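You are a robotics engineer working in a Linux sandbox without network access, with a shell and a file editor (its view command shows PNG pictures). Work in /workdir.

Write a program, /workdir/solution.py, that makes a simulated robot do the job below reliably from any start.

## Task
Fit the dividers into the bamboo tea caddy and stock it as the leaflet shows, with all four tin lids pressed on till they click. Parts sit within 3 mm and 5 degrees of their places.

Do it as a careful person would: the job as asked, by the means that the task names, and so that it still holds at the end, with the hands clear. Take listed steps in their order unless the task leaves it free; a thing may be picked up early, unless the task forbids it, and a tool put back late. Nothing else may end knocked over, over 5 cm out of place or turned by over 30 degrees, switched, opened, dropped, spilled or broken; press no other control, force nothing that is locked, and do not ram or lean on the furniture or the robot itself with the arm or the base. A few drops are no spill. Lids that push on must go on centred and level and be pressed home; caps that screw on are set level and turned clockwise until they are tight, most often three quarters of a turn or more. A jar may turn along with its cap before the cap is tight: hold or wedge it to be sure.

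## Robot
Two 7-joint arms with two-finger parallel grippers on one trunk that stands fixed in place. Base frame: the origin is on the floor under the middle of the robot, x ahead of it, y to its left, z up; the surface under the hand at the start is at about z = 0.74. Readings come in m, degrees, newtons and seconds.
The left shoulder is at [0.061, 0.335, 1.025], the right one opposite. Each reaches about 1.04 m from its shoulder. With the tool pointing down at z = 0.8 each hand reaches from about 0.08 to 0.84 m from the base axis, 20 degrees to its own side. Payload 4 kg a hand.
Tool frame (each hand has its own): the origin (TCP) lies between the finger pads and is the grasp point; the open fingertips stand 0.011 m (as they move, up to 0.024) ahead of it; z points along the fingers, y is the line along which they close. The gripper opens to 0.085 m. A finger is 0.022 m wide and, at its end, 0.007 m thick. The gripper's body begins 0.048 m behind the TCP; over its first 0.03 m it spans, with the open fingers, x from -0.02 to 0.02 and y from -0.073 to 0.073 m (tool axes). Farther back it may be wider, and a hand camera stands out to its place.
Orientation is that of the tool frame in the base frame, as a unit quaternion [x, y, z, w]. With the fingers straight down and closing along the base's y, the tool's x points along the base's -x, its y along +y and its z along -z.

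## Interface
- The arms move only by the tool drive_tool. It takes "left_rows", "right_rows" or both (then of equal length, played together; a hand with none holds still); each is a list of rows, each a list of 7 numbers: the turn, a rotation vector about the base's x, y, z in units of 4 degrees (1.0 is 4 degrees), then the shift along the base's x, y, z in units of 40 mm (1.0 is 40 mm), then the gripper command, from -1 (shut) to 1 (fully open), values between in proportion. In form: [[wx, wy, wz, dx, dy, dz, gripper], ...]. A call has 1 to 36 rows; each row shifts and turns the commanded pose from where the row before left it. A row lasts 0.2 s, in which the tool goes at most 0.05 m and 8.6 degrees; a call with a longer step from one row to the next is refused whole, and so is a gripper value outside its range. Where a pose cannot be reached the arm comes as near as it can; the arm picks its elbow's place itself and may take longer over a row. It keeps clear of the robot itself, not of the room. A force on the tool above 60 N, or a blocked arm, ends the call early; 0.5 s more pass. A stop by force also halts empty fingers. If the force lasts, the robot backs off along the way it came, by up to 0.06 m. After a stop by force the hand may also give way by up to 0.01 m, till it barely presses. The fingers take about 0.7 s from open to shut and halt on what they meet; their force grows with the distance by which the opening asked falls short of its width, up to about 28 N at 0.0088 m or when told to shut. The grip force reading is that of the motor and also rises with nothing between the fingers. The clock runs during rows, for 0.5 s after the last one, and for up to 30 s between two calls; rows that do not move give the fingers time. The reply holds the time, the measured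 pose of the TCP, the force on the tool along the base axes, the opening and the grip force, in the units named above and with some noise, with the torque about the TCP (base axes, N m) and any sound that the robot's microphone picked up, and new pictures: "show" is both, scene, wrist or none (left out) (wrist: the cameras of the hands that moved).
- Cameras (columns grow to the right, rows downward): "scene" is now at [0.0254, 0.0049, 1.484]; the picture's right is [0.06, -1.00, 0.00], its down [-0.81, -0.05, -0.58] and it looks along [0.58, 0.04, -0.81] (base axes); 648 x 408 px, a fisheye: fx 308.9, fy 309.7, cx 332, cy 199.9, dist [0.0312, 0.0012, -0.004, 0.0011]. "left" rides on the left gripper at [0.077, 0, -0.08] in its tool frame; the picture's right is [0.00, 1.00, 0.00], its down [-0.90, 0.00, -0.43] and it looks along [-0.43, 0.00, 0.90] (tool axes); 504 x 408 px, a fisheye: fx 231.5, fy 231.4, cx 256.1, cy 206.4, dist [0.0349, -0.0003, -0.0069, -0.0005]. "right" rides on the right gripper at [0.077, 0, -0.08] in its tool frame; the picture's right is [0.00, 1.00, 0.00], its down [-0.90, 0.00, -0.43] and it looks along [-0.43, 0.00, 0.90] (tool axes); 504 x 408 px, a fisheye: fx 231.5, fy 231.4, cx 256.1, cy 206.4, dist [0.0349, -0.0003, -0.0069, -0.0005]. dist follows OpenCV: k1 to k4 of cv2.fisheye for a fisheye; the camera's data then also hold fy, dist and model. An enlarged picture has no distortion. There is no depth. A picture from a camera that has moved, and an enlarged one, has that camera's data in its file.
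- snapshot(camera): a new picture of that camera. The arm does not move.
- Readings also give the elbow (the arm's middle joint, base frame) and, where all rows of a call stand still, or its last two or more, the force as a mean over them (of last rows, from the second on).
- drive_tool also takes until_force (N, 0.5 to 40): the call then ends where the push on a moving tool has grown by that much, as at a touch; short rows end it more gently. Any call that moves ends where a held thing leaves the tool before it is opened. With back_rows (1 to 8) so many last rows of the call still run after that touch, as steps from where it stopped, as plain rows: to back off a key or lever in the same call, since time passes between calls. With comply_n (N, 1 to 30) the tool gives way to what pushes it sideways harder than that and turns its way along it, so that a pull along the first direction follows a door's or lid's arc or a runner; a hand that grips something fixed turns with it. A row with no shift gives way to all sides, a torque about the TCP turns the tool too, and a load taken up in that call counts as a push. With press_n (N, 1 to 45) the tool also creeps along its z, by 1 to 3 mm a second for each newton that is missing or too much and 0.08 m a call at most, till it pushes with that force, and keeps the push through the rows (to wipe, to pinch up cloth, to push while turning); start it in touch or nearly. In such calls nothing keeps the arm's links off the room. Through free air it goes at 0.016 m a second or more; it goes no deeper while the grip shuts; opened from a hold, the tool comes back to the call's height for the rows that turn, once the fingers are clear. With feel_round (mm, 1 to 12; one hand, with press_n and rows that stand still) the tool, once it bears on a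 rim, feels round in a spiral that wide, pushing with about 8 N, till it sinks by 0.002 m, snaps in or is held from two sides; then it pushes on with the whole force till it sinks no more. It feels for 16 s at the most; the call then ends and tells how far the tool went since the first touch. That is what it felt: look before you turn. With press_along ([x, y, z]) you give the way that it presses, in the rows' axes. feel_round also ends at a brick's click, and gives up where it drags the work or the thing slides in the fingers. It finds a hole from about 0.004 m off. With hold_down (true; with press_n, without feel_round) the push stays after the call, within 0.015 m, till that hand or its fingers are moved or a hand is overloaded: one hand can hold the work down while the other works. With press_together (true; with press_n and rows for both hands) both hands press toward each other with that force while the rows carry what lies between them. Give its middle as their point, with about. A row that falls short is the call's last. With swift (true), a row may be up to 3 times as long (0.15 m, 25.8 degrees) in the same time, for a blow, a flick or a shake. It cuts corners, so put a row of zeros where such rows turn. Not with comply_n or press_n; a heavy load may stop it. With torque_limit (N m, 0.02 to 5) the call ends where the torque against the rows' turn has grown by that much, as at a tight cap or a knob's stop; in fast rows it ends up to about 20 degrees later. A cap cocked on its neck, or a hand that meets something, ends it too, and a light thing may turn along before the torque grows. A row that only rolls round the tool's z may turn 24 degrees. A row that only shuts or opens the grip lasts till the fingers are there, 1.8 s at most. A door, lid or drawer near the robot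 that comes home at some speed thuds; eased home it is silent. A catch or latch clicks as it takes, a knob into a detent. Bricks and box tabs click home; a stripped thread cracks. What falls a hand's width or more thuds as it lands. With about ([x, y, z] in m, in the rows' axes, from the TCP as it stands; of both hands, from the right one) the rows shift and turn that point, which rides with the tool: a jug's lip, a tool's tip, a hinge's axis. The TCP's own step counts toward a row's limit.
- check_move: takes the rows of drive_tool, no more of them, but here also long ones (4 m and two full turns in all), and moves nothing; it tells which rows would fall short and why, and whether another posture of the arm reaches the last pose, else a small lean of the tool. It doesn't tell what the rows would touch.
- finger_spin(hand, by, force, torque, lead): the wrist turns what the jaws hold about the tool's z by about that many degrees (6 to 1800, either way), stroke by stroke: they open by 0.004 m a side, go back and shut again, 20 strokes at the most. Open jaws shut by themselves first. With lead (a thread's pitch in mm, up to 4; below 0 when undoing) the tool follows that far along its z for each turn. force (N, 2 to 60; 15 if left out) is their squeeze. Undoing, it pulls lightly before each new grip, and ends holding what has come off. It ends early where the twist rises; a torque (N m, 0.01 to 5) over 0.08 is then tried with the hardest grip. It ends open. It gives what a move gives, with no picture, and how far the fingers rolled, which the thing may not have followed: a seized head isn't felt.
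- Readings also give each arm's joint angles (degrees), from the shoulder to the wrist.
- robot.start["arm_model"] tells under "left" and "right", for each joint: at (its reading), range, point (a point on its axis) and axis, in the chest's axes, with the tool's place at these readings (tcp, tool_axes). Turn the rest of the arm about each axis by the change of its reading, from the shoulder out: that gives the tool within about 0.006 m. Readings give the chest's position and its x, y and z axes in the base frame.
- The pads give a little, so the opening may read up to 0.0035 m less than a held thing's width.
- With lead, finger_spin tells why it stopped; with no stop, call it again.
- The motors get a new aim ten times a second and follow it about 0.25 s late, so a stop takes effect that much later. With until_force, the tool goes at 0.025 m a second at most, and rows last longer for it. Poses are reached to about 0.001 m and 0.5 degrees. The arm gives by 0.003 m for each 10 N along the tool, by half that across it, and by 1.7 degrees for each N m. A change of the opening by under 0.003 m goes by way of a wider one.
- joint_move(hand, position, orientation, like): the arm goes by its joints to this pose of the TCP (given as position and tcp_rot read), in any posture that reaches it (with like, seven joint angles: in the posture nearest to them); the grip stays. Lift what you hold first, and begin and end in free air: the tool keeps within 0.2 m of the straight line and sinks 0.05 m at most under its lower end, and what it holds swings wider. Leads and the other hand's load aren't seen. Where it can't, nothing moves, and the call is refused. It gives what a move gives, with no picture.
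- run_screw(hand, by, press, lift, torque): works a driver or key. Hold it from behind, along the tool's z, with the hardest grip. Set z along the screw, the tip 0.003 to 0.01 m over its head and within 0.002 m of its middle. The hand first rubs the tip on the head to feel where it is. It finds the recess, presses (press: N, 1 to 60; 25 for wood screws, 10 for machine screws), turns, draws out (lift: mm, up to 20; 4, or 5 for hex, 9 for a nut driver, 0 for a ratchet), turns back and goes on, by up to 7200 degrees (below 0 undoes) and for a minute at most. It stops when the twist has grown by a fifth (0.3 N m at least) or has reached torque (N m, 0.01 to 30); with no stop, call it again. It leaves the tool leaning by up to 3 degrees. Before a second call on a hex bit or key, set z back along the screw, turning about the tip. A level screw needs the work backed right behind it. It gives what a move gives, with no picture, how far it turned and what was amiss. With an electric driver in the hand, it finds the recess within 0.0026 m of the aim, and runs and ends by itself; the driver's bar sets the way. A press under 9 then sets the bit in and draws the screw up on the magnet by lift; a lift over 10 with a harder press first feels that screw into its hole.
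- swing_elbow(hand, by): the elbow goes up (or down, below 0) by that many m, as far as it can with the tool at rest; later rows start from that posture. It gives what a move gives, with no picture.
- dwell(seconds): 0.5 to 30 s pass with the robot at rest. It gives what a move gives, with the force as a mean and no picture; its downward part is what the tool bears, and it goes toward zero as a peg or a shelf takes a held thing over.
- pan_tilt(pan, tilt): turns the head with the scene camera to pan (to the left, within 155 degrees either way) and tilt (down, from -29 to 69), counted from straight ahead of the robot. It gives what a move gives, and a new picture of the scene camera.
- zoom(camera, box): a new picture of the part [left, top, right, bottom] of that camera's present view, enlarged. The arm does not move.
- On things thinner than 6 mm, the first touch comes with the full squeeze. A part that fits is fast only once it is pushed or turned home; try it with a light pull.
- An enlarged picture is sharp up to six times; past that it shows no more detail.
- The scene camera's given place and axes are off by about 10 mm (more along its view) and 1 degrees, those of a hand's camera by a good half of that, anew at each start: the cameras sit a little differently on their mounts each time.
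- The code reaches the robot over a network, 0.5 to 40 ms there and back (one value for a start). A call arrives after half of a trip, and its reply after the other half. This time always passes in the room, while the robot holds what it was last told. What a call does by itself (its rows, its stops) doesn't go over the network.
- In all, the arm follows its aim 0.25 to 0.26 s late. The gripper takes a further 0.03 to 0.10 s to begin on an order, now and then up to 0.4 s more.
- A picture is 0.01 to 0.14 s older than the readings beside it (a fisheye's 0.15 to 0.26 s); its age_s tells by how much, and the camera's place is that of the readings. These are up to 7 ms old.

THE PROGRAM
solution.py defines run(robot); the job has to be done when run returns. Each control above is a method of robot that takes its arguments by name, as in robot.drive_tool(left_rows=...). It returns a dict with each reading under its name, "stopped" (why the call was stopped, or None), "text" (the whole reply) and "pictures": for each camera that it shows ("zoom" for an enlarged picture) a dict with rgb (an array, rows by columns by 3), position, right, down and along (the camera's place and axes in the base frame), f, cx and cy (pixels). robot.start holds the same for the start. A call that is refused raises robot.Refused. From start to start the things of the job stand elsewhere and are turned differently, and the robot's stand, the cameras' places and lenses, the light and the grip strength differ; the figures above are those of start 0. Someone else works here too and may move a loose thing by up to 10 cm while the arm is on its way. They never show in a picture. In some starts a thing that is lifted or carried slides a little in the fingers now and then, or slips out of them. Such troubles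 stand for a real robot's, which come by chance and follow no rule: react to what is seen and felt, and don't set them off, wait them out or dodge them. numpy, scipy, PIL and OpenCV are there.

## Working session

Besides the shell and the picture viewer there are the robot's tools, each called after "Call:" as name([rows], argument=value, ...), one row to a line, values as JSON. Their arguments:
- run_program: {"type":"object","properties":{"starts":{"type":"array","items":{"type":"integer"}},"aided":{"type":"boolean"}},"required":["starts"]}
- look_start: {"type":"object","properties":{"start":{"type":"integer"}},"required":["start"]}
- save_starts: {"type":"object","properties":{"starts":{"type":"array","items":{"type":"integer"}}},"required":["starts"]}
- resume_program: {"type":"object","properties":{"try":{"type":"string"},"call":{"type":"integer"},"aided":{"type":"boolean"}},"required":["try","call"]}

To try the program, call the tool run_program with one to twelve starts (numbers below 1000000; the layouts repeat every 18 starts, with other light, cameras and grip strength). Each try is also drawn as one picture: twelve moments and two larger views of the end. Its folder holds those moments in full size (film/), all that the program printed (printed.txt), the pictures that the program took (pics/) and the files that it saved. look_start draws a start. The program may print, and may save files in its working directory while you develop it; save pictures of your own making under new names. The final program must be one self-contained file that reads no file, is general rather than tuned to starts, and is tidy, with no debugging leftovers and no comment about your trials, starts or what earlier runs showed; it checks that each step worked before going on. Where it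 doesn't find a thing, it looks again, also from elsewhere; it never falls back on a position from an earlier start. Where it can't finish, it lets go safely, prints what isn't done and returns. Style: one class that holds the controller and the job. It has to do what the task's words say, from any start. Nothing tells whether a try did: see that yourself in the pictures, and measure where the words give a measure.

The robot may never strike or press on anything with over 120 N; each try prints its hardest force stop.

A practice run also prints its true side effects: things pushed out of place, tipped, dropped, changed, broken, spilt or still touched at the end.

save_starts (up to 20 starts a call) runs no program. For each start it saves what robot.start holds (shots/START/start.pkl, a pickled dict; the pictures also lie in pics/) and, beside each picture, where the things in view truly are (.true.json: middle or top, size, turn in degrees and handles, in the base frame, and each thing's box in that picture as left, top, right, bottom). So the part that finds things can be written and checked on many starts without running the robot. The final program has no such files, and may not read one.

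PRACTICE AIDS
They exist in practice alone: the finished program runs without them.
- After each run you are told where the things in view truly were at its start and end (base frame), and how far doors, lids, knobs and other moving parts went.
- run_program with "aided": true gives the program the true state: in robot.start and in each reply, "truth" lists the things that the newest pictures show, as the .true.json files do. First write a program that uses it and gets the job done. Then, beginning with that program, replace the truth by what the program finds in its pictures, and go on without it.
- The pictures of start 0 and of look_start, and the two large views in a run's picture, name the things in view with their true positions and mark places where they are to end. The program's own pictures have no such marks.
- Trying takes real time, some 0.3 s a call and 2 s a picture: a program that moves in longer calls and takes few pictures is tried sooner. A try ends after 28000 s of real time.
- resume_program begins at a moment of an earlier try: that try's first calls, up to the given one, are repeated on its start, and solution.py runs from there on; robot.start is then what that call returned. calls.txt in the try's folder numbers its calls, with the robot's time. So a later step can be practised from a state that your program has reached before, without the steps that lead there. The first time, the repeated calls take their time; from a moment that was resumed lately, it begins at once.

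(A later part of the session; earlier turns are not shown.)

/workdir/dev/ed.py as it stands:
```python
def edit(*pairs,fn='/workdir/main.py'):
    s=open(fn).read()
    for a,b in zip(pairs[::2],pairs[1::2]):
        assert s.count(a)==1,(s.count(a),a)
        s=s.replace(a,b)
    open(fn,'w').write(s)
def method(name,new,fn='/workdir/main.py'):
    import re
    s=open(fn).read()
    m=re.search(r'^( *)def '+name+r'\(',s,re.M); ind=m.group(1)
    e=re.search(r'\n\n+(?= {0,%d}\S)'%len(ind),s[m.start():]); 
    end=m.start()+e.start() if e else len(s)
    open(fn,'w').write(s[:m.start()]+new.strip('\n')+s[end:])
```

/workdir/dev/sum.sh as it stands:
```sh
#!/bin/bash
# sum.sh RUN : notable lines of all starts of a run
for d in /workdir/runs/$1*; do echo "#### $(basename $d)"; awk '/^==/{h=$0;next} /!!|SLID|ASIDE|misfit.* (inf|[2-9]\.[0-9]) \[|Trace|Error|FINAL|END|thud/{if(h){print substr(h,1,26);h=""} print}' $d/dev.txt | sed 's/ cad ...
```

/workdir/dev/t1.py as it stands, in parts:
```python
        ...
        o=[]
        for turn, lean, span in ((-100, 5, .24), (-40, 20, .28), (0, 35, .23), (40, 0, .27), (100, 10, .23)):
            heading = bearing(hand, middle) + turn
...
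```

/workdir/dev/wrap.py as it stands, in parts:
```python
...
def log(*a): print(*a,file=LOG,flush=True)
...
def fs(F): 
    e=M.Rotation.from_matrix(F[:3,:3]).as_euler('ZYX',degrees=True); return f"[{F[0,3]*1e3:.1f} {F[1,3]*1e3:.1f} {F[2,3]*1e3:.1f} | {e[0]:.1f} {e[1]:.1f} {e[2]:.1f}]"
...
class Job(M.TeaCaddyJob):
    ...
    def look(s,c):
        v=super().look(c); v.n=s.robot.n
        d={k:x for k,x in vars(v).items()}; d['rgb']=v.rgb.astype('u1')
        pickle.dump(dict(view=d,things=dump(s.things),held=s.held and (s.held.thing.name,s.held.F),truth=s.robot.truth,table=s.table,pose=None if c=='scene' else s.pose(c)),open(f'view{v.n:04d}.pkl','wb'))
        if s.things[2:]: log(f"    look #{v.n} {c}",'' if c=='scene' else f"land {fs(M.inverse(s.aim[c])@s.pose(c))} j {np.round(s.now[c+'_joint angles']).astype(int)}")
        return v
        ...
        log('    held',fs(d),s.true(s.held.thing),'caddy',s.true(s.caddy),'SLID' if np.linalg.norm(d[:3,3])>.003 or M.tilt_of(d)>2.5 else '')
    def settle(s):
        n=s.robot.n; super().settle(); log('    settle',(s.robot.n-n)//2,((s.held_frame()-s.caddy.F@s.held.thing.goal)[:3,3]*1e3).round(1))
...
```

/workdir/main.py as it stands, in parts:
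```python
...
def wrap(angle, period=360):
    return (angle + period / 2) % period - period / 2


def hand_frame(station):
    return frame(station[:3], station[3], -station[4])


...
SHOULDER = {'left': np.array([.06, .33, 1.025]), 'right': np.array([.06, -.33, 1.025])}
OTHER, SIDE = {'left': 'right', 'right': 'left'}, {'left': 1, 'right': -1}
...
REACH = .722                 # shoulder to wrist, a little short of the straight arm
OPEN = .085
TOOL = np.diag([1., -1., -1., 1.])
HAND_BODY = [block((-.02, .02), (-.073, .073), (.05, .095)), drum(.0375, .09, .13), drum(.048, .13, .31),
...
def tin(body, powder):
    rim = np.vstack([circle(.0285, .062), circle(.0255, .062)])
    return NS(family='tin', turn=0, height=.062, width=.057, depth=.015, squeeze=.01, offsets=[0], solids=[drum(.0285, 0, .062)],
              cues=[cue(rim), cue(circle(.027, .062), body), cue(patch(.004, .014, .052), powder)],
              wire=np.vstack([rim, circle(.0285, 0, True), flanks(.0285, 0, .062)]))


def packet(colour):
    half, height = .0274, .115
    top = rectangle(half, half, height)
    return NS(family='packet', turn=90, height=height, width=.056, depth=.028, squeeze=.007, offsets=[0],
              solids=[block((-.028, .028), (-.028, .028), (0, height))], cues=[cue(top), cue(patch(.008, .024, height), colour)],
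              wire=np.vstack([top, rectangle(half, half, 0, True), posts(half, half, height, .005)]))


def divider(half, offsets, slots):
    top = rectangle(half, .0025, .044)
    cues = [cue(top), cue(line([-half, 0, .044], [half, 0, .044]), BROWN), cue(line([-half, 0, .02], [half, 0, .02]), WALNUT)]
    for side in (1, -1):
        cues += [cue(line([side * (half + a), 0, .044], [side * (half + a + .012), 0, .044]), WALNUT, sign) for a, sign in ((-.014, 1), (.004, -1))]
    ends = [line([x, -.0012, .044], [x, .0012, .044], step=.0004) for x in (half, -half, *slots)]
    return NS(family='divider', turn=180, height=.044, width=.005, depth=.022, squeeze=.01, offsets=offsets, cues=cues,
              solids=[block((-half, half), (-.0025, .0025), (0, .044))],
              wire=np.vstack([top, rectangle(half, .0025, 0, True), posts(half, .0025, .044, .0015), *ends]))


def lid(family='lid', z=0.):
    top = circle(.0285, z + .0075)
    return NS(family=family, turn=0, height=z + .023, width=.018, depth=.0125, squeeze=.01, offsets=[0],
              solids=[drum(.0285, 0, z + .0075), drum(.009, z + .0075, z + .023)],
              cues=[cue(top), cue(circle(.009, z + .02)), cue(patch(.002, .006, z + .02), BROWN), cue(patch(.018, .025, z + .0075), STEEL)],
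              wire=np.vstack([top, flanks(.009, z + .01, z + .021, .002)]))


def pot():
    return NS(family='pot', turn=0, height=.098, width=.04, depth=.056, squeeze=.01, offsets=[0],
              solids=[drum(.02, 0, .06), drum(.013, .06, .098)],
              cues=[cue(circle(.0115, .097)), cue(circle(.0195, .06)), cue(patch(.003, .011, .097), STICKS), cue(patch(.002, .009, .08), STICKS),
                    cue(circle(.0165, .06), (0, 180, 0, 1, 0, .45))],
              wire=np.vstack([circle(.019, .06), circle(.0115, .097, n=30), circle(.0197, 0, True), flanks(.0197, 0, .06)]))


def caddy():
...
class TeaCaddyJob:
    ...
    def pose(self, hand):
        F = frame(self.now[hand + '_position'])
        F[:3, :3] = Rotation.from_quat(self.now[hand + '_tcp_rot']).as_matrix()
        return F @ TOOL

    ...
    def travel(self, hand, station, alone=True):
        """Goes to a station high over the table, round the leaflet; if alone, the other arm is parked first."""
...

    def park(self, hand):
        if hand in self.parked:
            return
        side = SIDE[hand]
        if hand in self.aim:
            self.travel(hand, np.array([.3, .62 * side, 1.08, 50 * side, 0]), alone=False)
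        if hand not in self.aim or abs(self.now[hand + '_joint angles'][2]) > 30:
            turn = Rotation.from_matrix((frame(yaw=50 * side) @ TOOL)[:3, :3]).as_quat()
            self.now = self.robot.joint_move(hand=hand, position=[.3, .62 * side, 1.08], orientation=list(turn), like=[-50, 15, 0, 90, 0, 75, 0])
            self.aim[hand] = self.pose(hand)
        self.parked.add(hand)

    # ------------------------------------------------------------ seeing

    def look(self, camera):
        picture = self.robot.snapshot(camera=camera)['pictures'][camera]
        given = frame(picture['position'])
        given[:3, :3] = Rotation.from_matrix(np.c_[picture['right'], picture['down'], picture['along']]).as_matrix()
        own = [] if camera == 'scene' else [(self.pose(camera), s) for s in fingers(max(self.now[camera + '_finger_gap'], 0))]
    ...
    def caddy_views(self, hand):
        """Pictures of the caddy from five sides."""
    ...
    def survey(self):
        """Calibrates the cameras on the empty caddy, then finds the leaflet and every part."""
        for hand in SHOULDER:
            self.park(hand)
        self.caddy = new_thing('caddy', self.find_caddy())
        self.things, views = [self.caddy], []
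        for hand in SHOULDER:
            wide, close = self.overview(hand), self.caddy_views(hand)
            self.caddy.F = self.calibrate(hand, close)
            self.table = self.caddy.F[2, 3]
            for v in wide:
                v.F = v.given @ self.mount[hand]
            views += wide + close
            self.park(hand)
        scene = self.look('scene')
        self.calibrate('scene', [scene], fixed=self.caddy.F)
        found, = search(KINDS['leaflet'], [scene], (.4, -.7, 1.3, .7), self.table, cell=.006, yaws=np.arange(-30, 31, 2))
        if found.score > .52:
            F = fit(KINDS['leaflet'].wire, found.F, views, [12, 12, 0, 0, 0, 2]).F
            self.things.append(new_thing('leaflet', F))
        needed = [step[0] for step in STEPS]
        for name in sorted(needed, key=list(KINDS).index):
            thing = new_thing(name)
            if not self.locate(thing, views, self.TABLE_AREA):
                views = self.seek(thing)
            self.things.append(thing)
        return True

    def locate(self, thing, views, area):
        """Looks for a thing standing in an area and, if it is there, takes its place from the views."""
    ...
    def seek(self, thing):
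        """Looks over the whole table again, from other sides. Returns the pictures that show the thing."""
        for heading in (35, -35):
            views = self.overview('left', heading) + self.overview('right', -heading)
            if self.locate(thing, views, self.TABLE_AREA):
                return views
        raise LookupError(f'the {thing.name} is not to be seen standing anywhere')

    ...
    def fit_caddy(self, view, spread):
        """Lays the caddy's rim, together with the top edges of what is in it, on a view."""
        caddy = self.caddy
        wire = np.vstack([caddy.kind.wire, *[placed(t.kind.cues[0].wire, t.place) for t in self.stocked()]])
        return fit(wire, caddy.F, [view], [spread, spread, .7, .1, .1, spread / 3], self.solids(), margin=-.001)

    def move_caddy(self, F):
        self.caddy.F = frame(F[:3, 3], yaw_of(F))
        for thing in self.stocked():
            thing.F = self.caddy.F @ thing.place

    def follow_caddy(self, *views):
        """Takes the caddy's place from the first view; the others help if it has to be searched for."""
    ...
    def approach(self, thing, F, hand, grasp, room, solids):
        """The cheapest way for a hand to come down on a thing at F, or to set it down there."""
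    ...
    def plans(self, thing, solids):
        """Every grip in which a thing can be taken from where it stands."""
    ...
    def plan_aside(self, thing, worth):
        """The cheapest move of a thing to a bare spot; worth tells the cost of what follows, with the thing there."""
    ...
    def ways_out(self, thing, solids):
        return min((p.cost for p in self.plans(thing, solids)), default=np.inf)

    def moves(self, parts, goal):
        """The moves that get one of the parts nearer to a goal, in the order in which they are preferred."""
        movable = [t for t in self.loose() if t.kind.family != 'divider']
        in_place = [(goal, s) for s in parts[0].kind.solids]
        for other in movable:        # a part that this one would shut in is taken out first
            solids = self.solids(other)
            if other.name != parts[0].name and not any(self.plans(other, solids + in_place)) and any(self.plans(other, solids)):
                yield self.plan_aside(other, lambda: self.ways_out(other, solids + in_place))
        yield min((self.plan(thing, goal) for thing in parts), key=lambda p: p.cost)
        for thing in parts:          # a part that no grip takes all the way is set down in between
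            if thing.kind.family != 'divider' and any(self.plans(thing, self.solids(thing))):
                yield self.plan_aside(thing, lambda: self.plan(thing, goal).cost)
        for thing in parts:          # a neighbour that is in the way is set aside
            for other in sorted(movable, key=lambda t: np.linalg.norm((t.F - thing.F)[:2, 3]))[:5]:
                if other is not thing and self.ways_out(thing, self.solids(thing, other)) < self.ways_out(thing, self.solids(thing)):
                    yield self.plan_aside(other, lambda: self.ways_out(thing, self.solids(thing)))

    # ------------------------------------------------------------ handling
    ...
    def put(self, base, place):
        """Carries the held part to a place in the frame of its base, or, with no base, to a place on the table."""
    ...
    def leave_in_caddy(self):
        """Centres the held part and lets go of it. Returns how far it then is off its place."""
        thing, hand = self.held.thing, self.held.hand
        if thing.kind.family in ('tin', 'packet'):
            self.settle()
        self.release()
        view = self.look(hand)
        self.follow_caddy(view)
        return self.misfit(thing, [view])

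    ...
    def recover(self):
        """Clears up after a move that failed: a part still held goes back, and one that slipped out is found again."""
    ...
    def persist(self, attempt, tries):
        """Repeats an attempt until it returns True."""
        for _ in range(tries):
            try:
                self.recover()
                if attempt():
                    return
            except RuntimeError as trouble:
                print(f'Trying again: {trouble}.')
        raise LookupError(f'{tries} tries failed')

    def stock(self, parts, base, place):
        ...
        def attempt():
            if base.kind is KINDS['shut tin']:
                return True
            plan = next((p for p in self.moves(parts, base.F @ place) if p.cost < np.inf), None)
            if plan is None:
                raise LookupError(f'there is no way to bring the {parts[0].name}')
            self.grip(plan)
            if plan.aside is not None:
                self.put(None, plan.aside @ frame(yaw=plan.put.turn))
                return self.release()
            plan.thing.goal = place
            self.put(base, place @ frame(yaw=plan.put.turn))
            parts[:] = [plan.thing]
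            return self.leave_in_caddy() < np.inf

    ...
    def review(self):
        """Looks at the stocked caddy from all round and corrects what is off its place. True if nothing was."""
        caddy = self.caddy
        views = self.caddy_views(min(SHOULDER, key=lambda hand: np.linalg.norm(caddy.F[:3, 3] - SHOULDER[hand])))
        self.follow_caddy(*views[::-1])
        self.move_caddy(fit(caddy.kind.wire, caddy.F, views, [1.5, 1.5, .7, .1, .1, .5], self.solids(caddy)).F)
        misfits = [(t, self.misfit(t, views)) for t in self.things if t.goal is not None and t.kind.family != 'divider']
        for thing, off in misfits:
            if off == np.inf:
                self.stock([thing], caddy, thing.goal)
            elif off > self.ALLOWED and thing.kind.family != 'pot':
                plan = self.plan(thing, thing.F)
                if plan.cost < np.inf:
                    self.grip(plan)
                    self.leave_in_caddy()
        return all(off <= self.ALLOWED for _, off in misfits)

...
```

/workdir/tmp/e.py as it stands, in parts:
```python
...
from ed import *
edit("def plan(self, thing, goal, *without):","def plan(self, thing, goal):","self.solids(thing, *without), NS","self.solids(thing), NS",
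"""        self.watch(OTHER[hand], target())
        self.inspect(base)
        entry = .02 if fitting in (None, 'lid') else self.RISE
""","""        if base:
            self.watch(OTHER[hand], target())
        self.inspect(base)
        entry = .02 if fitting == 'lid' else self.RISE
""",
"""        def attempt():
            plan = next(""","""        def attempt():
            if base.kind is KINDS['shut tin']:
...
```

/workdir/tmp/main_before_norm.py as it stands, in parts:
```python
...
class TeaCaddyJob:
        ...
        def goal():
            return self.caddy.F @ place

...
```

```bash
cd /workdir && python3 - <<'E'
import sys; sys.path.insert(0,'dev')
from ed import *
edit("((-100, 5, .24), (-40, 20, .28), (0, 35, .23), (40, 0, .27), (100, 10, .23))","((-100, 5, .24), (-45, 25, .28), (0, 15, .2), (45, 0, .27), (100, 15, .23))")
method('park','''
    def park(self, hand):
        """Takes an empty hand out to its own side, and unwinds the arm there if its posture has drifted."""
        if hand in self.parked:
            return
        station = np.array([.3, .62 * SIDE[hand], 1.08, 50 * SIDE[hand], 0])
        try:
            if hand in self.aim:
                self.travel(hand, station, alone=False)
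            drifted = abs(np.subtract(self.now[hand + '_joint angles'], POSTURE)[2:]).max() > 35
        except RuntimeError:
            drifted = True
        if drifted or hand not in self.aim:
            turn = Rotation.from_matrix((hand_frame(station) @ TOOL)[:3, :3]).as_quat()
            self.now = self.robot.joint_move(hand=hand, position=list(station[:3]), orientation=list(turn), like=POSTURE)
            self.aim[hand] = self.pose(hand)
        self.parked.add(hand)
''')
edit("OPEN = .085\n","POSTURE = [-50, 15, 0, 90, 0, 75, 0]\nOPEN = .085\n")
method('plan','''
    def plan(self, thing, goal, *without):
        """The cheapest single move of a thing to a goal."""
        solids, best = self.solids(thing, *without), NS(cost=np.inf)
        for plan in sorted(self.plans(thing, solids), key=lambda p: p.cost):
            if plan.cost < best.cost:
                plan.put = self.approach(thing, goal, plan.hand, plan.grasp, .012, solids)
                plan.cost += plan.put.cost
                best = min(best, plan, key=lambda p: p.cost)
        return best
''')
edit("""        for thing in parts:          # a neighbour that is in the way is set aside
            for other in sorted(movable, key=lambda t: np.linalg.norm((t.F - thing.F)[:2, 3]))[:5]:
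                if other is not thing and self.ways_out(thing, self.solids(thing, other)) < self.ways_out(thing, self.solids(thing)):
                    yield self.plan_aside(other, lambda: self.ways_out(thing, self.solids(thing)))
""","""        for thing in parts:          # a neighbour of the part or of its goal that is in the way is set aside
            near = [t for t in movable if t is not thing and min(np.linalg.norm((t.F - F)[:2, 3]) for F in (thing.F, goal)) < .22]
            for other in near:
                if self.plan(thing, goal, other).cost < np.inf:
                    yield self.plan_aside(other, lambda: self.plan(thing, goal).cost)
            for other in near:
                if self.ways_out(thing, self.solids(thing, other)) < self.ways_out(thing, self.solids(thing)):
                    yield self.plan_aside(other, lambda: self.ways_out(thing, self.solids(thing)))
""",
"""                raise LookupError(f'there is no way to bring the {parts[0].name}')
""","""                self.seek(parts[0])
                raise RuntimeError(f'there was no way to bring the {parts[0].name}')
""",
"""        caddy = self.caddy
        views = self.caddy_views(min(""","""        caddy = self.caddy
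        for hand in SHOULDER:
            self.park(hand)
        views = self.caddy_views(min(""",
"""            elif off > self.ALLOWED and thing.kind.family != 'pot':""","""            elif off > self.ALLOWED:""",
"""        thing.F = self.caddy.F @ thing.place
        return off
""","""        thing.F = self.caddy.F @ thing.place
        return off * kind.play
""",
"""        if thing.kind.family in ('tin', 'packet'):
            self.settle()""","""        if thing.kind.play:
            self.settle()""",
"NS(family='tin', turn=0,","NS(family='tin', play=True, turn=0,",
"NS(family='packet', turn=90,","NS(family='packet', play=True, turn=90,",
"NS(family='divider', turn=180,","NS(family='divider', play=False, turn=180,",
"NS(family=family, turn=0,","NS(family=family, play=True, turn=0,",
"NS(family='pot', turn=0,","NS(family='pot', play=False, turn=0,",
"""                self.seek(thing)
            self.lost = None
""","""                self.seek(thing)
            self.lost = None
        for hand in SHOULDER:
            self.park(hand)
""",
"""        for _ in range(tries):
            try:
                self.recover()
""","""        for tried in range(tries):
            try:
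                if tried:
                    self.recover()
""")
edit("""    def settle(s):""","""    def recover(s):
        t=s.lost and s.lost.thing
        if t:
            log('  LOST at',fs(t.F)); s.look('scene'); log('  LOST truth',[(u['name'],np.round(u['centre'],3).tolist(),u['yaw'],u['tilt']) for u in s.robot.truth if t.name.split()[0] in u['name'] and t.name.split()[-1] in u['name']])
        super().recover()
    def settle(s):""",fn='dev/wrap.py')
edit("/!!|SLID","/!!|LOST|reach|SLID",fn='dev/sum.sh')
E
python3 -c "import main"
```

```text
(no output)
```

Call:
run_program(starts=[3,4,5,8,9,10,11,12,14,15,16,18], aided=true)

```text
start 3: the simulator could not run this start; take another

start 4: the simulator could not run this start; take another

start 5: the simulator could not run this start; take another

start 8: the program did not end by itself; ended at 106 s after 45 calls; force stops 0; side effects: none; picture: runs/017_start8/film.png
truly, at the start (base frame, m): bamboo tea caddy middle [0.622, 0.108, 0.762], turned -86.0 degrees; long divider middle [0.57, 0.55, 0.766], turned -1.0 degrees; short divider middle [0.57, 0.512, 0.766], turned -91.0 degrees; short divider middle [0.569, 0.474, 0.766], turned -91.0 degrees; short divider middle [0.568, 0.436, 0.766], turned -91.0 degrees; black coffee tin middle [0.579, -0.164, 0.775], turned -122.0 degrees; blue sugar tin middle [0.541, -0.409, 0.771], turned -55.0 degrees; orange cocoa tin middle [0.463, -0.13, 0.775], turned 0.0 degrees; pink whitener tin middle [0.538, -0.311, 0.775], turned -3.0 degrees; red tea packet middle [0.422, -0.027, 0.797], turned 171.0 degrees; green tea packet middle [0.627, -0.291, 0.801], turned 35.0 degrees; yellow tea packet middle [0.685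, 0.367, 0.801], turned -91.0 degrees; purple tea packet middle [0.676, -0.16, 0.801], turned -145.0 degrees; stirrer pot middle [0.53, 0.357, 0.793], turned -37.0 degrees; tin lid middle [0.458, -0.22, 0.755], turned -90.0 degrees; tin lid middle [0.454, 0.072, 0.752], turned -75.0 degrees
truly, at the end (base frame, m): bamboo tea caddy middle [0.622, 0.108, 0.762], turned -86.0 degrees; long divider middle [0.57, 0.55, 0.766], turned -1.0 degrees; short divider middle [0.57, 0.512, 0.766], turned -91.0 degrees; short divider middle [0.569, 0.474, 0.766], turned -91.0 degrees; short divider middle [0.568, 0.436, 0.766], turned -91.0 degrees; black coffee tin middle [0.579, -0.164, 0.775], turned -122.0 degrees; blue sugar tin middle [0.541, -0.409, 0.771], turned -55.0 degrees; orange cocoa tin middle [0.463, -0.13, 0.775], turned 0.0 degrees; pink whitener tin middle [0.538, -0.311, 0.775], turned -3.0 degrees; red tea packet middle [0.422, -0.027, 0.797], turned 171.0 degrees; green tea packet middle [0.627, -0.291, 0.801], turned 35.0 degrees; yellow tea packet middle [0.685, 0.367, 0.801], turned -91.0 degrees; purple tea packet middle [0.676, -0.16, 0.801], turned -145.0 degrees; stirrer pot middle [0.53, 0.357, 0.793], turned -37.0 degrees; tin lid middle [0.458, -0.22, 0.755], turned -90.0 degrees; tin lid middle [0.454, 0.072, 0.752], turned -75.0 degrees

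start 9: the program ran to its end; ended at 1097 s after 487 calls; force stops 0; side effects: none; picture: runs/017_start9/film.png
truly, at the start (base frame, m): bamboo tea caddy middle [0.47, 0.048, 0.762], turned 167.0 degrees; long divider middle [0.475, 0.438, 0.766], turned 0.0 degrees; short divider middle [0.475, 0.4, 0.766], turned -90.0 degrees; short divider middle [0.475, 0.362, 0.766], turned -90.0 degrees; short divider middle [0.475, 0.324, 0.766], turned -90.0 degrees; black coffee tin middle [0.4, -0.529, 0.771], turned 40.0 degrees; blue sugar tin middle [0.487, -0.127, 0.771], turned -17.0 degrees; orange cocoa tin middle [0.447, -0.279, 0.775], turned -86.0 degrees; pink whitener tin middle [0.311, -0.152, 0.771], turned -53.0 degrees; red tea packet middle [0.423, -0.392, 0.801], turned 92.0 degrees; green tea packet middle [0.76, -0.349, 0.797], turned -62.0 degrees; yellow tea packet middle [0.593, 0.257, 0.801], turned -90.0 degrees; purple tea packet middle [0.591, -0.526, 0.797], turned 179.0 degrees; stirrer pot middle [0.794, 0.359, 0.789], turned -85.0 degrees; tin lid middle [0.346, -0.318, 0.756], turned -177.0 degrees; tin lid middle [0.358, -0.237, 0.755], turned -90.0 degrees
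truly, at the end (base frame, m): bamboo tea caddy middle [0.471, 0.048, 0.762], turned 166.0 degrees; long divider middle [0.498, 0.041, 0.77], turned -14.0 degrees; short divider middle [0.565, 0.025, 0.77], turned 166.0 degrees; short divider middle [0.498, 0.04, 0.77], turned 166.0 degrees; short divider middle [0.431, 0.057, 0.77], turned 166.0 degrees; black coffee tin middle [0.607, 0.05, 0.779], turned 132.0 degrees; blue sugar tin middle [0.54, 0.066, 0.779], turned 13.0 degrees; orange cocoa tin middle [0.473, 0.083, 0.779], turned -114.0 degrees; pink whitener tin middle [0.406, 0.099, 0.779], turned -22.0 degrees; red tea packet middle [0.591, -0.017, 0.805], turned 76.0 degrees; green tea packet middle [0.523, 0.0, 0.805], turned -104.0 degrees; yellow tea packet middle [0.457, 0.015, 0.805], turned -104.0 degrees; purple tea packet middle [0.391, 0.032, 0.805], turned 166.0 degrees; stirrer pot middle [0.329, 0.081, 0.797], turned -114.0 degrees; tin lid middle [0.473, 0.083, 0.816], turned -131.0 degrees; tin lid middle [0.607, 0.05, 0.816], turned -59.0 degrees

start 10: the program ran to its end; ended at 1243 s after 567 calls; force stops 0; side effects: none; picture: runs/017_start10/film.png
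truly, at the start (base frame, m): bamboo tea caddy middle [0.641, 0.152, 0.762], turned -82.0 degrees; long divider middle [0.609, 0.58, 0.766], turned 0.0 degrees; short divider middle [0.609, 0.542, 0.766], turned -90.0 degrees; short divider middle [0.609, 0.504, 0.766], turned -90.0 degrees; short divider middle [0.609, 0.466, 0.766], turned -90.0 degrees; black coffee tin middle [0.595, -0.253, 0.775], turned -90.0 degrees; blue sugar tin middle [0.526, -0.081, 0.775], turned -83.0 degrees; orange cocoa tin middle [0.909, -0.165, 0.771], turned 165.0 degrees; pink whitener tin middle [0.595, -0.36, 0.771], turned 65.0 degrees; red tea packet middle [0.746, -0.152, 0.801], turned -165.0 degrees; green tea packet middle [0.651, -0.153, 0.801], turned 60.0 degrees; yellow tea packet middle [0.869, 0.494, 0.797], turned -24.0 degrees; purple tea packet middle [0.702, -0.245, 0.801], turned -14.0 degrees; stirrer pot middle [0.684, 0.69, 0.789], turned -11.0 degrees; tin lid middle [0.511, -0.237, 0.755], turned -24.0 degrees; tin lid middle [0.706, -0.378, 0.752], turned -179.0 degrees
truly, at the end (base frame, m): bamboo tea caddy middle [0.643, 0.152, 0.762], turned -82.0 degrees; long divider middle [0.64, 0.18, 0.77], turned -82.0 degrees; short divider middle [0.649, 0.112, 0.77], turned -82.0 degrees; short divider middle [0.64, 0.18, 0.77], turned -82.0 degrees; short divider middle [0.63, 0.249, 0.77], turned -82.0 degrees; black coffee tin middle [0.591, 0.277, 0.779], turned -97.0 degrees; blue sugar tin middle [0.6, 0.209, 0.779], turned -106.0 degrees; orange cocoa tin middle [0.611, 0.141, 0.779], turned -156.0 degrees; pink whitener tin middle [0.619, 0.073, 0.779], turned 118.0 degrees; red tea packet middle [0.66, 0.287, 0.805], turned -172.0 degrees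; green tea packet middle [0.668, 0.219, 0.805], turned 8.0 degrees; yellow tea packet middle [0.679, 0.151, 0.805], turned -82.0 degrees; purple tea packet middle [0.687, 0.083, 0.805], turned 98.0 degrees; stirrer pot middle [0.663, 0.009, 0.797], turned -124.0 degrees; tin lid middle [0.611, 0.141, 0.816], turned -2.0 degrees; tin lid middle [0.619, 0.073, 0.816], turned -143.0 degrees
Trying again: the left hand fell short.

start 11: the simulator could not run this start; take another

start 12: the program did not end by itself; ended at 108 s after 45 calls; force stops 0; side effects: none; picture: runs/017_start12/film.png
truly, at the start (base frame, m): bamboo tea caddy middle [0.637, 0.009, 0.762], turned -87.0 degrees; long divider middle [0.568, 0.431, 0.766], turned 1.0 degrees; short divider middle [0.569, 0.394, 0.766], turned -89.0 degrees; short divider middle [0.57, 0.356, 0.766], turned -89.0 degrees; short divider middle [0.571, 0.318, 0.766], turned -89.0 degrees; black coffee tin middle [0.545, -0.403, 0.775], turned -90.0 degrees; blue sugar tin middle [0.841, -0.324, 0.771], turned 88.0 degrees; orange cocoa tin middle [0.531, -0.263, 0.775], turned 115.0 degrees; pink whitener tin middle [0.463, -0.366, 0.775], turned -48.0 degrees; red tea packet middle [0.66, -0.262, 0.801], turned -119.0 degrees; green tea packet middle [0.695, -0.407, 0.801], turned -5.0 degrees; yellow tea packet middle [0.643, 0.26, 0.801], turned 120.0 degrees; purple tea packet middle [0.828, -0.474, 0.797], turned 16.0 degrees; stirrer pot middle [0.509, 0.031, 0.789], turned 166.0 degrees; tin lid middle [0.494, -0.521, 0.752], turned -76.0 degrees; tin lid middle [0.49, -0.143, 0.752], turned -14.0 degrees
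truly, at the end (base frame, m): bamboo tea caddy middle [0.637, 0.009, 0.762], turned -87.0 degrees; long divider middle [0.568, 0.431, 0.766], turned 1.0 degrees; short divider middle [0.569, 0.394, 0.766], turned -89.0 degrees; short divider middle [0.57, 0.356, 0.766], turned -89.0 degrees; short divider middle [0.571, 0.318, 0.766], turned -89.0 degrees; black coffee tin middle [0.545, -0.403, 0.775], turned -90.0 degrees; blue sugar tin middle [0.841, -0.324, 0.771], turned 88.0 degrees; orange cocoa tin middle [0.531, -0.263, 0.775], turned 115.0 degrees; pink whitener tin middle [0.463, -0.366, 0.775], turned -48.0 degrees; red tea packet middle [0.66, -0.262, 0.801], turned -119.0 degrees; green tea packet middle [0.695, -0.407, 0.801], turned -5.0 degrees; yellow tea packet middle [0.643, 0.26, 0.801], turned 120.0 degrees; purple tea packet middle [0.828, -0.474, 0.797], turned 16.0 degrees; stirrer pot middle [0.509, 0.031, 0.789], turned 166.0 degrees; tin lid middle [0.494, -0.521, 0.752], turned -76.0 degrees; tin lid middle [0.49, -0.143, 0.752], turned -14.0 degrees

start 14: the simulator could not run this start; take another

start 15: the simulator could not run this start; take another

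start 16: the program ran to its end; ended at 168 s after 71 calls; force stops 0; side effects: none; picture: runs/017_start16/film.png
truly, at the start (base frame, m): bamboo tea caddy middle [0.59, -0.038, 0.762], turned -93.0 degrees; long divider middle [0.575, 0.388, 0.766], turned 0.0 degrees; short divider middle [0.575, 0.35, 0.766], turned -90.0 degrees; short divider middle [0.575, 0.312, 0.766], turned -90.0 degrees; short divider middle [0.575, 0.274, 0.766], turned -90.0 degrees; black coffee tin middle [0.488, -0.541, 0.771], turned 8.0 degrees; blue sugar tin middle [0.598, -0.462, 0.775], turned 90.0 degrees; orange cocoa tin middle [0.592, -0.379, 0.775], turned 66.0 degrees; pink whitener tin middle [0.726, -0.557, 0.771], turned -160.0 degrees; red tea packet middle [0.807, -0.416, 0.797], turned 166.0 degrees; green tea packet middle [0.688, -0.392, 0.801], turned -180.0 degrees; yellow tea packet middle [0.648, 0.217, 0.801], turned -157.0 degrees; purple tea packet middle [0.68, -0.283, 0.801], turned -90.0 degrees; stirrer pot middle [0.701, 0.444, 0.789], turned 15.0 degrees; tin lid middle [0.551, -0.284, 0.755], turned -165.0 degrees; tin lid middle [0.448, -0.18, 0.752], turned 97.0 degrees
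truly, at the end (base frame, m): bamboo tea caddy middle [0.59, -0.038, 0.762], turned -93.0 degrees; long divider middle [0.575, 0.388, 0.766], turned 0.0 degrees; short divider middle [0.575, 0.35, 0.766], turned -90.0 degrees; short divider middle [0.575, 0.312, 0.766], turned -90.0 degrees; short divider middle [0.575, 0.274, 0.766], turned -90.0 degrees; black coffee tin middle [0.488, -0.541, 0.771], turned 8.0 degrees; blue sugar tin middle [0.598, -0.462, 0.775], turned 90.0 degrees; orange cocoa tin middle [0.592, -0.379, 0.775], turned 66.0 degrees; pink whitener tin middle [0.726, -0.557, 0.771], turned -160.0 degrees; red tea packet middle [0.807, -0.416, 0.797], turned 166.0 degrees; green tea packet middle [0.688, -0.392, 0.801], turned -180.0 degrees; yellow tea packet middle [0.648, 0.217, 0.801], turned -157.0 degrees; purple tea packet middle [0.68, -0.283, 0.801], turned -90.0 degrees; stirrer pot middle [0.701, 0.444, 0.789], turned 15.0 degrees; tin lid middle [0.551, -0.284, 0.755], turned -165.0 degrees; tin lid middle [0.448, -0.18, 0.752], turned 97.0 degrees
Trying again: the left camera does not see the caddy in one place.
Trying again: the left camera does not see the caddy in one place.
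Trying again: the left camera does not see the caddy in one place.
Stopped: 3 tries failed. Not done: long divider, short divider, short divider, short divider, black tin, blue tin, orange tin, pink tin, lid, lid, lid, lid, red packet, green packet, yellow packet, purple packet, stirrer pot, the last check

start 18: the program ran to its end; ended at 904 s after 420 calls; force stops 0; side effects: none; picture: runs/017_start18/film.png
truly, at the start (base frame, m): bamboo tea caddy middle [0.618, 0.154, 0.762], turned -91.0 degrees; long divider middle [0.585, 0.583, 0.766], turned -2.0 degrees; short divider middle [0.584, 0.545, 0.766], turned -92.0 degrees; short divider middle [0.583, 0.507, 0.766], turned -92.0 degrees; short divider middle [0.582, 0.469, 0.766], turned -92.0 degrees; black coffee tin middle [0.479, -0.345, 0.771], turned -95.0 degrees; blue sugar tin middle [0.674, -0.366, 0.771], turned 121.0 degrees; orange cocoa tin middle [0.557, -0.135, 0.775], turned 39.0 degrees; pink whitener tin middle [0.432, 0.024, 0.771], turned -126.0 degrees; red tea packet middle [0.81, -0.117, 0.797], turned 1.0 degrees; green tea packet middle [0.68, -0.257, 0.801], turned -90.0 degrees; yellow tea packet middle [0.552, 0.683, 0.797], turned -14.0 degrees; purple tea packet middle [0.652, -0.177, 0.801], turned -85.0 degrees; stirrer pot middle [0.694, 0.512, 0.793], turned -76.0 degrees; tin lid middle [0.797, -0.276, 0.752], turned -25.0 degrees; tin lid middle [0.563, -0.37, 0.752], turned -179.0 degrees
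truly, at the end (base frame, m): bamboo tea caddy middle [0.619, 0.154, 0.762], turned -92.0 degrees; long divider middle [0.62, 0.183, 0.77], turned -92.0 degrees; short divider middle [0.619, 0.114, 0.77], turned -91.0 degrees; short divider middle [0.621, 0.183, 0.77], turned -91.0 degrees; short divider middle [0.622, 0.252, 0.77], turned -91.0 degrees; black coffee tin middle [0.588, 0.287, 0.779], turned -82.0 degrees; blue sugar tin middle [0.586, 0.218, 0.779], turned 150.0 degrees; orange cocoa tin middle [0.584, 0.15, 0.779], turned 8.0 degrees; pink whitener tin middle [0.583, 0.081, 0.779], turned -157.0 degrees; red tea packet middle [0.81, -0.117, 0.797], turned 2.0 degrees; green tea packet middle [0.68, -0.257, 0.801], turned -90.0 degrees; yellow tea packet middle [0.426, 0.26, 0.797], turned -92.0 degrees; purple tea packet middle [0.652, -0.177, 0.801], turned -85.0 degrees; stirrer pot middle [0.694, 0.511, 0.793], turned -76.0 degrees; tin lid middle [0.583, 0.081, 0.816], turned 18.0 degrees; tin lid middle [0.584, 0.15, 0.816], turned -135.0 degrees
Trying again: something has been moved.
Trying again: something has been moved.
Trying again: the left hand fell short.
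Stopped: it found no way there; nothing moved. Not done: red packet, green packet, yellow packet, purple packet, stirrer pot, the last check
Traceback (most recent call last):
  File "/workdir/dev/wrap.py", line 102, in go
    j.run()
    ~~~~~^^
  File "/workdir/main.py", line 1189, in run
    self.stand_clear()
    ~~~~~~~~~~~~~~~~^^
  File "/workdir/main.py", line 1177, in stand_clear
    self.park(hand)
    ~~~~~~~~~^^^^^^
  File "/workdir/main.py", line 626, in park
    self.now = self.robot.joint_move(hand=hand, position=list(station[:3]), orientation=list(turn), like=POSTURE)
               ~~~~~~~~~~~~~~~~~~~~~^^^^^^^^^^^^^^^^^^^^^^^^^^^^^^^^^^^^^^^^^^^^^^^^^^^^^^^^^^^^^^^^^^^^^^^^^^^^^
  File "/workdir/dev/wrap.py", line 16, in f
    o=getattr(s.r,n)(**k); s.n+=1
Refused: it found no way there; nothing moved
```

```bash
cd /workdir; free -m; cat /sys/fs/cgroup/memory.max /sys/fs/cgroup/memory.events 2>/dev/null; dev/sum.sh 017 260; tail -3 runs/017_start8/dev.txt; grep -B12 -A3 "reach" runs/017_start18/dev.txt | grep -v "  fit" | cut -c1-230; grep -B8 "reach" runs/017_start10/dev.txt | grep -v "  fit" | cut -c1-230
```

```text
               total        used        free      shared  buff/cache   available
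Mem:            3987         386        3251          13         578        3600
Swap:              0           0           0
#### 017_start10
== long divider #46 t=108.
    held [3.0 -0.6 0.4 | -0.3 -0.2 -0.2] TRUE-err [-0.4 -2.1 -0.8] yaw -0.0 tilt 0 SLID
== lid #259 t=556.7 real 1
    held [-0.4 -0.4 0.3 | 0.0 4.2 0.1] TRUE-err [ 79.8 514.8  78.6] yaw 0.0 tilt 0 SLID
  misfit black tin 2.7 [0.4 2.7 0.0 | 75.2 0.0 0.0] TRUE-err [-0.6 -0.4 -0.8] yaw 0.0 tilt 0
== green packet #400 t=854
  misfit green packet 2.3 [0.9 -2.1 0.0 | -0.2 0.0 0.0] TRUE-err [ 0.9 -0.5 -0.4] yaw -0.7 tilt 0
== stirrer pot #487 t=1043
     #488 t=1050.9 drive_tool {} ([0.3063, -0.6173, 1.0808], [0.3, 0.3, -0.1], 0.0684)  {'right hand out of reach, approached as far as the arm can': 'row 29 (row 29: joint 1 at its end (1 is at the shoulder); short by 0.003 m and 1.0 degrees)'}
     #490 t=1062.3 drive_tool {} ([0.6446, 0.6001, 0.925], [0.1, -0.3, 0.4], 0.0605)  {'left hand out of reach, approached as far as the arm can': 'row 19 (row 19: joint 1 at its end (1 is at the shoulder); short by 0.026 m and 2.0 degrees)'}
  !! Trying again: the left hand fell short.
    held [2.9 -0.3 4.8 | -0.0 0.9 -0.1] TRUE-err [ 0.  -1.5  1.6] yaw 0.0 tilt 0 SLID
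    held [2.9 -0.0 4.7 | 0.0 0.8 -0.1] TRUE-err [ 0.5 -0.8  1.8] yaw 0.0 tilt 1 SLID
== review #514 t=1120.5 re
  misfit green packet 2.3 [1.0 -2.1 0.0 | -0.2 0.0 0.0] TRUE-err [ 0.6 -0.9 -0.5] yaw -0.6 tilt 0
  misfit black tin 3.5 [0.3 3.5 0.0 | 75.2 0.0 0.0] TRUE-err [ 0.6 -0.  -1. ] yaw 0.0 tilt 0
  FINAL bla[1.  0.4] blu[ 0.6 -0.1] ora[0.4 1.3] pin[-0.1 -0.3] red[0.7 1.1] gre[ 0.1 -0.4] yel[0. 1.] pur[-0.5 -0.5] sti[-1.1 -0.1]
== review #555 t=1211.6 re
  FINAL bla[1.  0.4] blu[ 0.6 -0.1] ora[0.4 1.3] pin[-0.1 -0.3] red[0.7 1.1] gre[ 0.1 -0.4] yel[0. 1.] pur[-0.5 -0.5] sti[-1.1 -0.1]
END t=1243.0 real 1751 cpu 129
#### 017_start11
#### 017_start12
#### 017_start14
#### 017_start15
#### 017_start16
  !! Trying again: the left camera does not see the caddy in one place.
  !! Stopped: 3 tries failed. Not done: long divider, short divider, short divider, short divider, black tin, blue tin, orange tin, pink tin, lid, lid, lid, lid, red packet, green packet, yellow packet, purple packet, stirrer pot, the last check
END t=167.6 real 186 cpu 15
#### 017_start18
== long divider #46 t=108.
  pick yellow packet left cost 0.2 room 0.02 from [ 0.549  0.683  0.847 77.459  0.   ] (0.0) to [ 0.424  0.26   0.847 -1.485  0.   ] (0.0) ASIDE
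  !! Trying again: something has been moved.
  pick yellow packet left cost 0.3 room 0.02 from [ 0.549  0.683  0.847 77.459  0.   ] (0.0) to [ 0.424  0.26   0.847 -1.485  0.   ] (0.0) ASIDE
== short divider #95 t=211
  !! Trying again: something has been moved.
== red packet #393 t=843.8
     #403 t=872.1 drive_tool {} ([0.7629, 0.0648, 0.9744], [0.9, -0.7, -0.6], 0.0552)  {'left hand out of reach, approached as far as the arm can': 'row 10 (row 10: joint 7 at its end (1 is at the shoulder); short by 0.035 m and 8.0 degrees)'}
  !! Trying again: the left hand fell short.
     #404 t=873.5 drive_tool {} ([0.7622, 0.0651, 0.9812], [-0.4, 0.0, -0.8], 0.0552)  {'left hand out of reach, approached as far as the arm can': 'row 3 (row 3: joint 7 at its end (1 is at the shoulder); short by 0.005 m and 0.0 degrees)'}
  !! Stopped: it found no way there; nothing moved. Not done: red packet, green packet, yellow packet, purple packet, stirrer pot, the last check
Traceback (most recent call last):
END t=904.1 real 1442 cpu 130
#### 017_start3
#### 017_start4
#### 017_start5
#### 017_start8
#### 017_start9
== purple packet #424 t=93
  misfit purple packet 2.7 [-2.6 -0.6 0.0 | 179.3 0.0 0.0] TRUE-err [ 1. -0. -0.] yaw -0.3 tilt 0
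== stirrer pot #448 t=989.
    held [1.9 0.6 3.2 | -0.0 0.2 -0.1] TRUE-err [0.8 0.6 1.9] yaw 0.0 tilt 0 SLID
== review #472 t=1047.9 re
  FINAL bla[ 0.5 -0.3] blu[0.4 0.3] ora[0.5 0.1] pin[0.4 0.7] red[-0.2 -0.5] gre[ 0.9 -0.5] yel[-0.4  0.9] pur[-1.2  0.4] sti[0.3 2.3]
END t=1096.5 real 1619 cpu 130
      search lid 0.87 [462.0 182.0 741.1 | 0.0 0.0 0.0] [0.77, 0.53, 0.52, 0.52]
      fit lid q=0.62 n=930 d=[-0.7 1.3 -1.8 | 0.0 0.0 0.0]
      fit lid q=0.65 n=256 d=[0.5 0.6 -1.4 | 0.0 0.0 0.0]
    settle 2 [ 0.8  0.1 -0.5]
    look #393 right land [-1.0 -0.4 -0.7 | -0.3 0.1 -0.5] j [ 31  48 -14  61  12  62  -2]
  misfit pink tin 0.5 [-0.4 -0.1 0.0 | 134.6 0.0 0.0] TRUE-err [-0.6  1.  -0.5] yaw 0.0 tilt 0
== red packet #393 t=843.8 real 1366 cpu 129
  pick red packet left cost 5.1 room 0.02 from [ 0.802 -0.115  0.85   0.879 40.   ] (0.8) to [  0.657   0.294   0.857 -91.542  40.   ] (0.3) 
    look #396 left land [-0.4 -0.7 0.2 | -0.0 0.1 0.4] j [  40   69    0   26 -150  -57  129]
    look #398 left land [0.8 -1.0 -0.9 | -0.3 0.1 0.3] j [  40   70    0   27 -149  -55  127]
  picked 0.0552 16.3 [0.4, 0.2, 2.4]
     #403 t=872.1 drive_tool {} ([0.7629, 0.0648, 0.9744], [0.9, -0.7, -0.6], 0.0552)  {'left hand out of reach, approached as far as the arm can': 'row 10 (row 10: joint 7 at its end (1 is at the shoulder); short by 0.035 m and 8
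  !! Trying again: the left hand fell short.
     #404 t=873.5 drive_tool {} ([0.7622, 0.0651, 0.9812], [-0.4, 0.0, -0.8], 0.0552)  {'left hand out of reach, approached as far as the arm can': 'row 3 (row 3: joint 7 at its end (1 is at the shoulder); short by 0.005 m and 0.0
    look #406 left land [-1.0 0.2 -1.0 | 0.2 -0.0 0.0] j [ 31  76 -88  23 -64 -79 124]
     #483 t=1038.5 drive_tool {'until_force': 3} ([0.6873, 0.0769, 0.8598], [-0.1, -1.6, 1.0], 0.0551) stopped in row 6 (right hand): touch 
    settle 3 [-0.7  0.2  0.6]
    look #487 right land [0.9 -0.9 0.5 | -0.4 -0.1 -0.2] j [-153  -68 -142   28  -65   88   88]
  misfit purple packet 0.3 [-0.2 -0.2 0.0 | -179.8 0.0 0.0] TRUE-err [-0.2  0.  -0.2] yaw -0.1 tilt 0
== stirrer pot #487 t=1043.9 real 1601 cpu 127
  pick stirrer pot left cost 0.4 room 0.02 from [ 0.685  0.688  0.805 30.    10.   ] (0.1) to [  0.662   0.011   0.814 -82.332  10.   ] (0.1) 
     #488 t=1050.9 drive_tool {} ([0.3063, -0.6173, 1.0808], [0.3, 0.3, -0.1], 0.0684)  {'right hand out of reach, approached as far as the arm can': 'row 29 (row 29: joint 1 at its end (1 is at the shoulder); short by 0.003 m and
     #490 t=1062.3 drive_tool {} ([0.6446, 0.6001, 0.925], [0.1, -0.3, 0.4], 0.0605)  {'left hand out of reach, approached as far as the arm can': 'row 19 (row 19: joint 1 at its end (1 is at the shoulder); short by 0.026 m and 2.
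```

```bash
cd /workdir && grep -c joint_move runs/017_start{9,10,18}/calls.txt; for s in 10; do grep "look.* j \|^==" runs/017_start$s/dev.txt | sed 's/land.*j //; s/    look //; s/ t=.*//' | awk '/^==/{printf "\n%s: ",$0;next} {k=$2; if(k!=last||1) printf "%s ", $0; last=k}' | sed 's/  */ /g; s/#[0-9]* left/L/g; s/#[0-9]* right/R/g' | cut -c1-330; done; grep joint_move runs/017_start10/calls.txt | tr '\n' ';'
```

```text
runs/017_start9/calls.txt:10
runs/017_start10/calls.txt:11
runs/017_start18/calls.txt:4

== long divider #46: L [-32 48 -16 60 13 73 17] L [-32 53 -15 67 14 61 17] L [ 0 49 -35 61 26 77 51] R [ -76 -28 -120 102 -11 32 -26] L [ -1 54 -32 68 28 66 50] R [ -76 -28 -120 102 -11 32 -26] L [ 0 50 -33 63 25 74 52] 
== short divider #71: L [-21 45 -15 65 11 71 7] L [-20 51 -13 72 12 59 6] L [ 2 45 -12 62 9 74 -21] R [-12 73 -60 50 1 67 87] L [ 2 50 -11 69 10 62 -22] R [-12 73 -60 50 1 67 87] L [ 2 46 -12 63 9 72 -21] 
== short divider #97: L [-27 41 -15 74 11 66 10] L [-26 47 -14 81 12 54 10] L [ 9 42 -13 68 9 72 -29] R [-17 73 -58 48 -1 73 91] L [ 9 47 -13 74 11 60 -31] R [-17 73 -58 48 -1 73 91] L [ 9 44 -12 69 9 69 -30] 
== short divider #123: L [-29 42 -14 71 11 67 15] L [-29 48 -13 78 12 55 14] L [ 16 47 -13 58 10 76 -35] R [-20 74 -56 43 -3 81 95] L [ 16 51 -12 66 11 64 -36] R [-20 74 -56 43 -3 81 95] L [ 16 47 -11 61 9 73 -35] 
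== black tin #149: L [ 47 63 -12 32 20 68 -26] L [ 46 66 -14 39 23 58 -29] L [-24 29 -34 96 6 42 30] R [ 34 29 -17 133 -8 -36 13] L [-23 36 -30 104 9 27 30] R [ 34 29 -17 133 -8 -36 13] L [-24 32 -32 101 7 34 31] 
== blue tin #176: L [ 33 50 -20 56 16 76 -5] L [ 33 55 -18 62 16 66 -6] L [ -2 40 -28 71 18 73 42] R [ 28 20 -47 109 59 43 -80] L [ -2 45 -26 78 20 60 40] R [ 28 20 -47 109 59 43 -80] L [ -2 42 -26 75 19 66 42] 
== orange tin #203: R [ 0 73 -56 22 46 64 13] R [ -1 78 -54 25 46 57 13] R [ 8 58 -63 66 48 52 3] L [-17 -12 -5 137 -44 35 73] R [ 8 63 -59 72 52 42 2] L [-17 -12 -5 137 -44 35 73] R [ 8 60 -60 70 48 46 4] 
== pink tin #232: R [-32 33 -43 103 40 37 -31] R [-25 39 -32 108 50 25 -41] R [ 10 53 -55 64 44 62 -6] L [-45 14 -24 131 -66 41 126] R [ 9 58 -52 71 48 51 -11] L [-45 14 -24 131 -66 41 126] R [ 10 54 -52 68 44 56 -8] 
== lid #259: L [ 32 27 20 100 -11 54 8] L [ 28 38 16 107 -16 37 11] L [ 18 37 22 80 -14 65 13] R [-23 58 -63 102 -3 15 72] L [ 18 42 22 84 -17 58 15] R [-23 58 -63 102 -3 15 72] L [ 19 34 21 87 -15 57 14] 
== lid #289: L [ 5 46 22 65 -16 72 16] L [ 5 53 21 73 -20 58 19] L [ 24 40 21 75 -14 67 5] R [-32 58 -63 103 -8 22 82] L [ 24 42 19 82 -15 57 6] R [-32 58 -63 103 -8 22 82] L [ 24 40 21 76 -14 66 6] 
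== lid #315: L [56 57 11 40 -9 73 -4] L [ 56 63 12 49 -11 59 -2] L [ 28 35 17 83 -13 54 15] R [-43 55 -66 118 -23 9 93] L [ 27 41 15 86 -14 47 16] R [-43 55 -66 118 -23 9 93] L [ 27 36 15 84 -13 51 14] 
== lid #343: R [ 2 45 13 67 -12 59 12] R [ 1 52 12 73 -15 45 14] R [38 50 5 53 -5 67 3] L [-70 46 -56 122 -40 28 121] R [38 52 5 60 -5 57 4] L [-70 46 -56 122 -40 28 121] R [38 51 5 53 -5 66 3] 
== red packet #370: L [ 21 66 -12 34 -24 56 61] L [ 20 67 -13 35 -24 54 62] L [-25 47 -20 64 -27 74 102] R [ -90 -45 -138 66 -1 55 -53] L [-26 51 -20 69 -27 67 106] R [ -90 -45 -138 66 -1 55 -53] L [-26 51 -21 70 -26 66 106] 
== green packet #400: L [ 48 56 21 47 -16 60 -2] L [ 48 57 20 48 -16 57 -3] L [ 0 42 0 58 -20 77 86] R [ 41 42 -53 81 71 75 -97] L [ 0 46 0 66 -22 66 91] R [ 41 42 -53 81 71 75 -97] L [ 0 46 -1 66 -21 66 90] 
== yellow packet #428: L [-17 68 10 24 -31 68 49] L [-17 67 8 30 -31 63 52] L [ 0 44 -4 61 -28 71 88] R [ -82 -30 -125 116 6 7 -42] L [ -1 48 -6 67 -28 63 92] R [ -82 -30 -125 116 6 7 -42] L [ -2 48 -7 67 -28 62 92] 
== purple packet #457: R [-151 -39 -151 90 -14 27 -13] R [-150 -41 -150 91 -15 25 -13] R [-155 -63 -149 23 -58 93 81] L [ -76 -18 -112 116 10 30 -48] R [-153 -66 -144 30 -63 87 88] L [ -76 -18 -112 116 10 30 -48] R [-153 -68 -142 28 -65 88 88] 
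== stirrer pot #487: L [-32 58 -9 40 8 73 -3] L [-33 59 -8 45 8 67 -4] L [ 14 57 -34 40 21 82 48] R [ -67 -22 -104 116 -4 28 -30] L [ 12 60 -33 51 21 68 47] R [ -67 -22 -104 116 -4 28 -30] L [ 12 57 -33 47 20 74 48] 
== review #514: L [ -5 50 -35 55 21 81 92] L [-28 33 -36 90 -3 48 60] L [10 29 -7 95 6 42 -5] L [ 17 42 5 57 -3 81 -44] L [ 35 53 22 50 -3 84 -105] L [ 2 50 -21 57 16 75 63] L [ 1 51 -21 59 16 72 63] L [ 2 50 -20 56 16 75 64] L [ 4 37 -3 80 2 63 0] L [ 4 41 -3 83 3 56 0] L [ 4 37 -3 81 2 62 0] 
== review #555: L [ 0 48 -22 56 11 79 97] L [-19 29 -21 92 -16 49 70] L [18 28 5 95 -4 42 3] L [ 23 42 17 58 -11 81 -39] L [ 39 53 34 51 -12 84 -101] 
1 8.4 s joint_move;2 16.2 s joint_move;25 64.7 s joint_move;261 566.7 s joint_move;345 739.6 s joint_move;372 799.6 s joint_move;402 868.3 s joint_move;459 990.1 s joint_move;489 1057.2 s joint_move;492 1074.2 s joint_move;567 1243.0 s joint_move;
```

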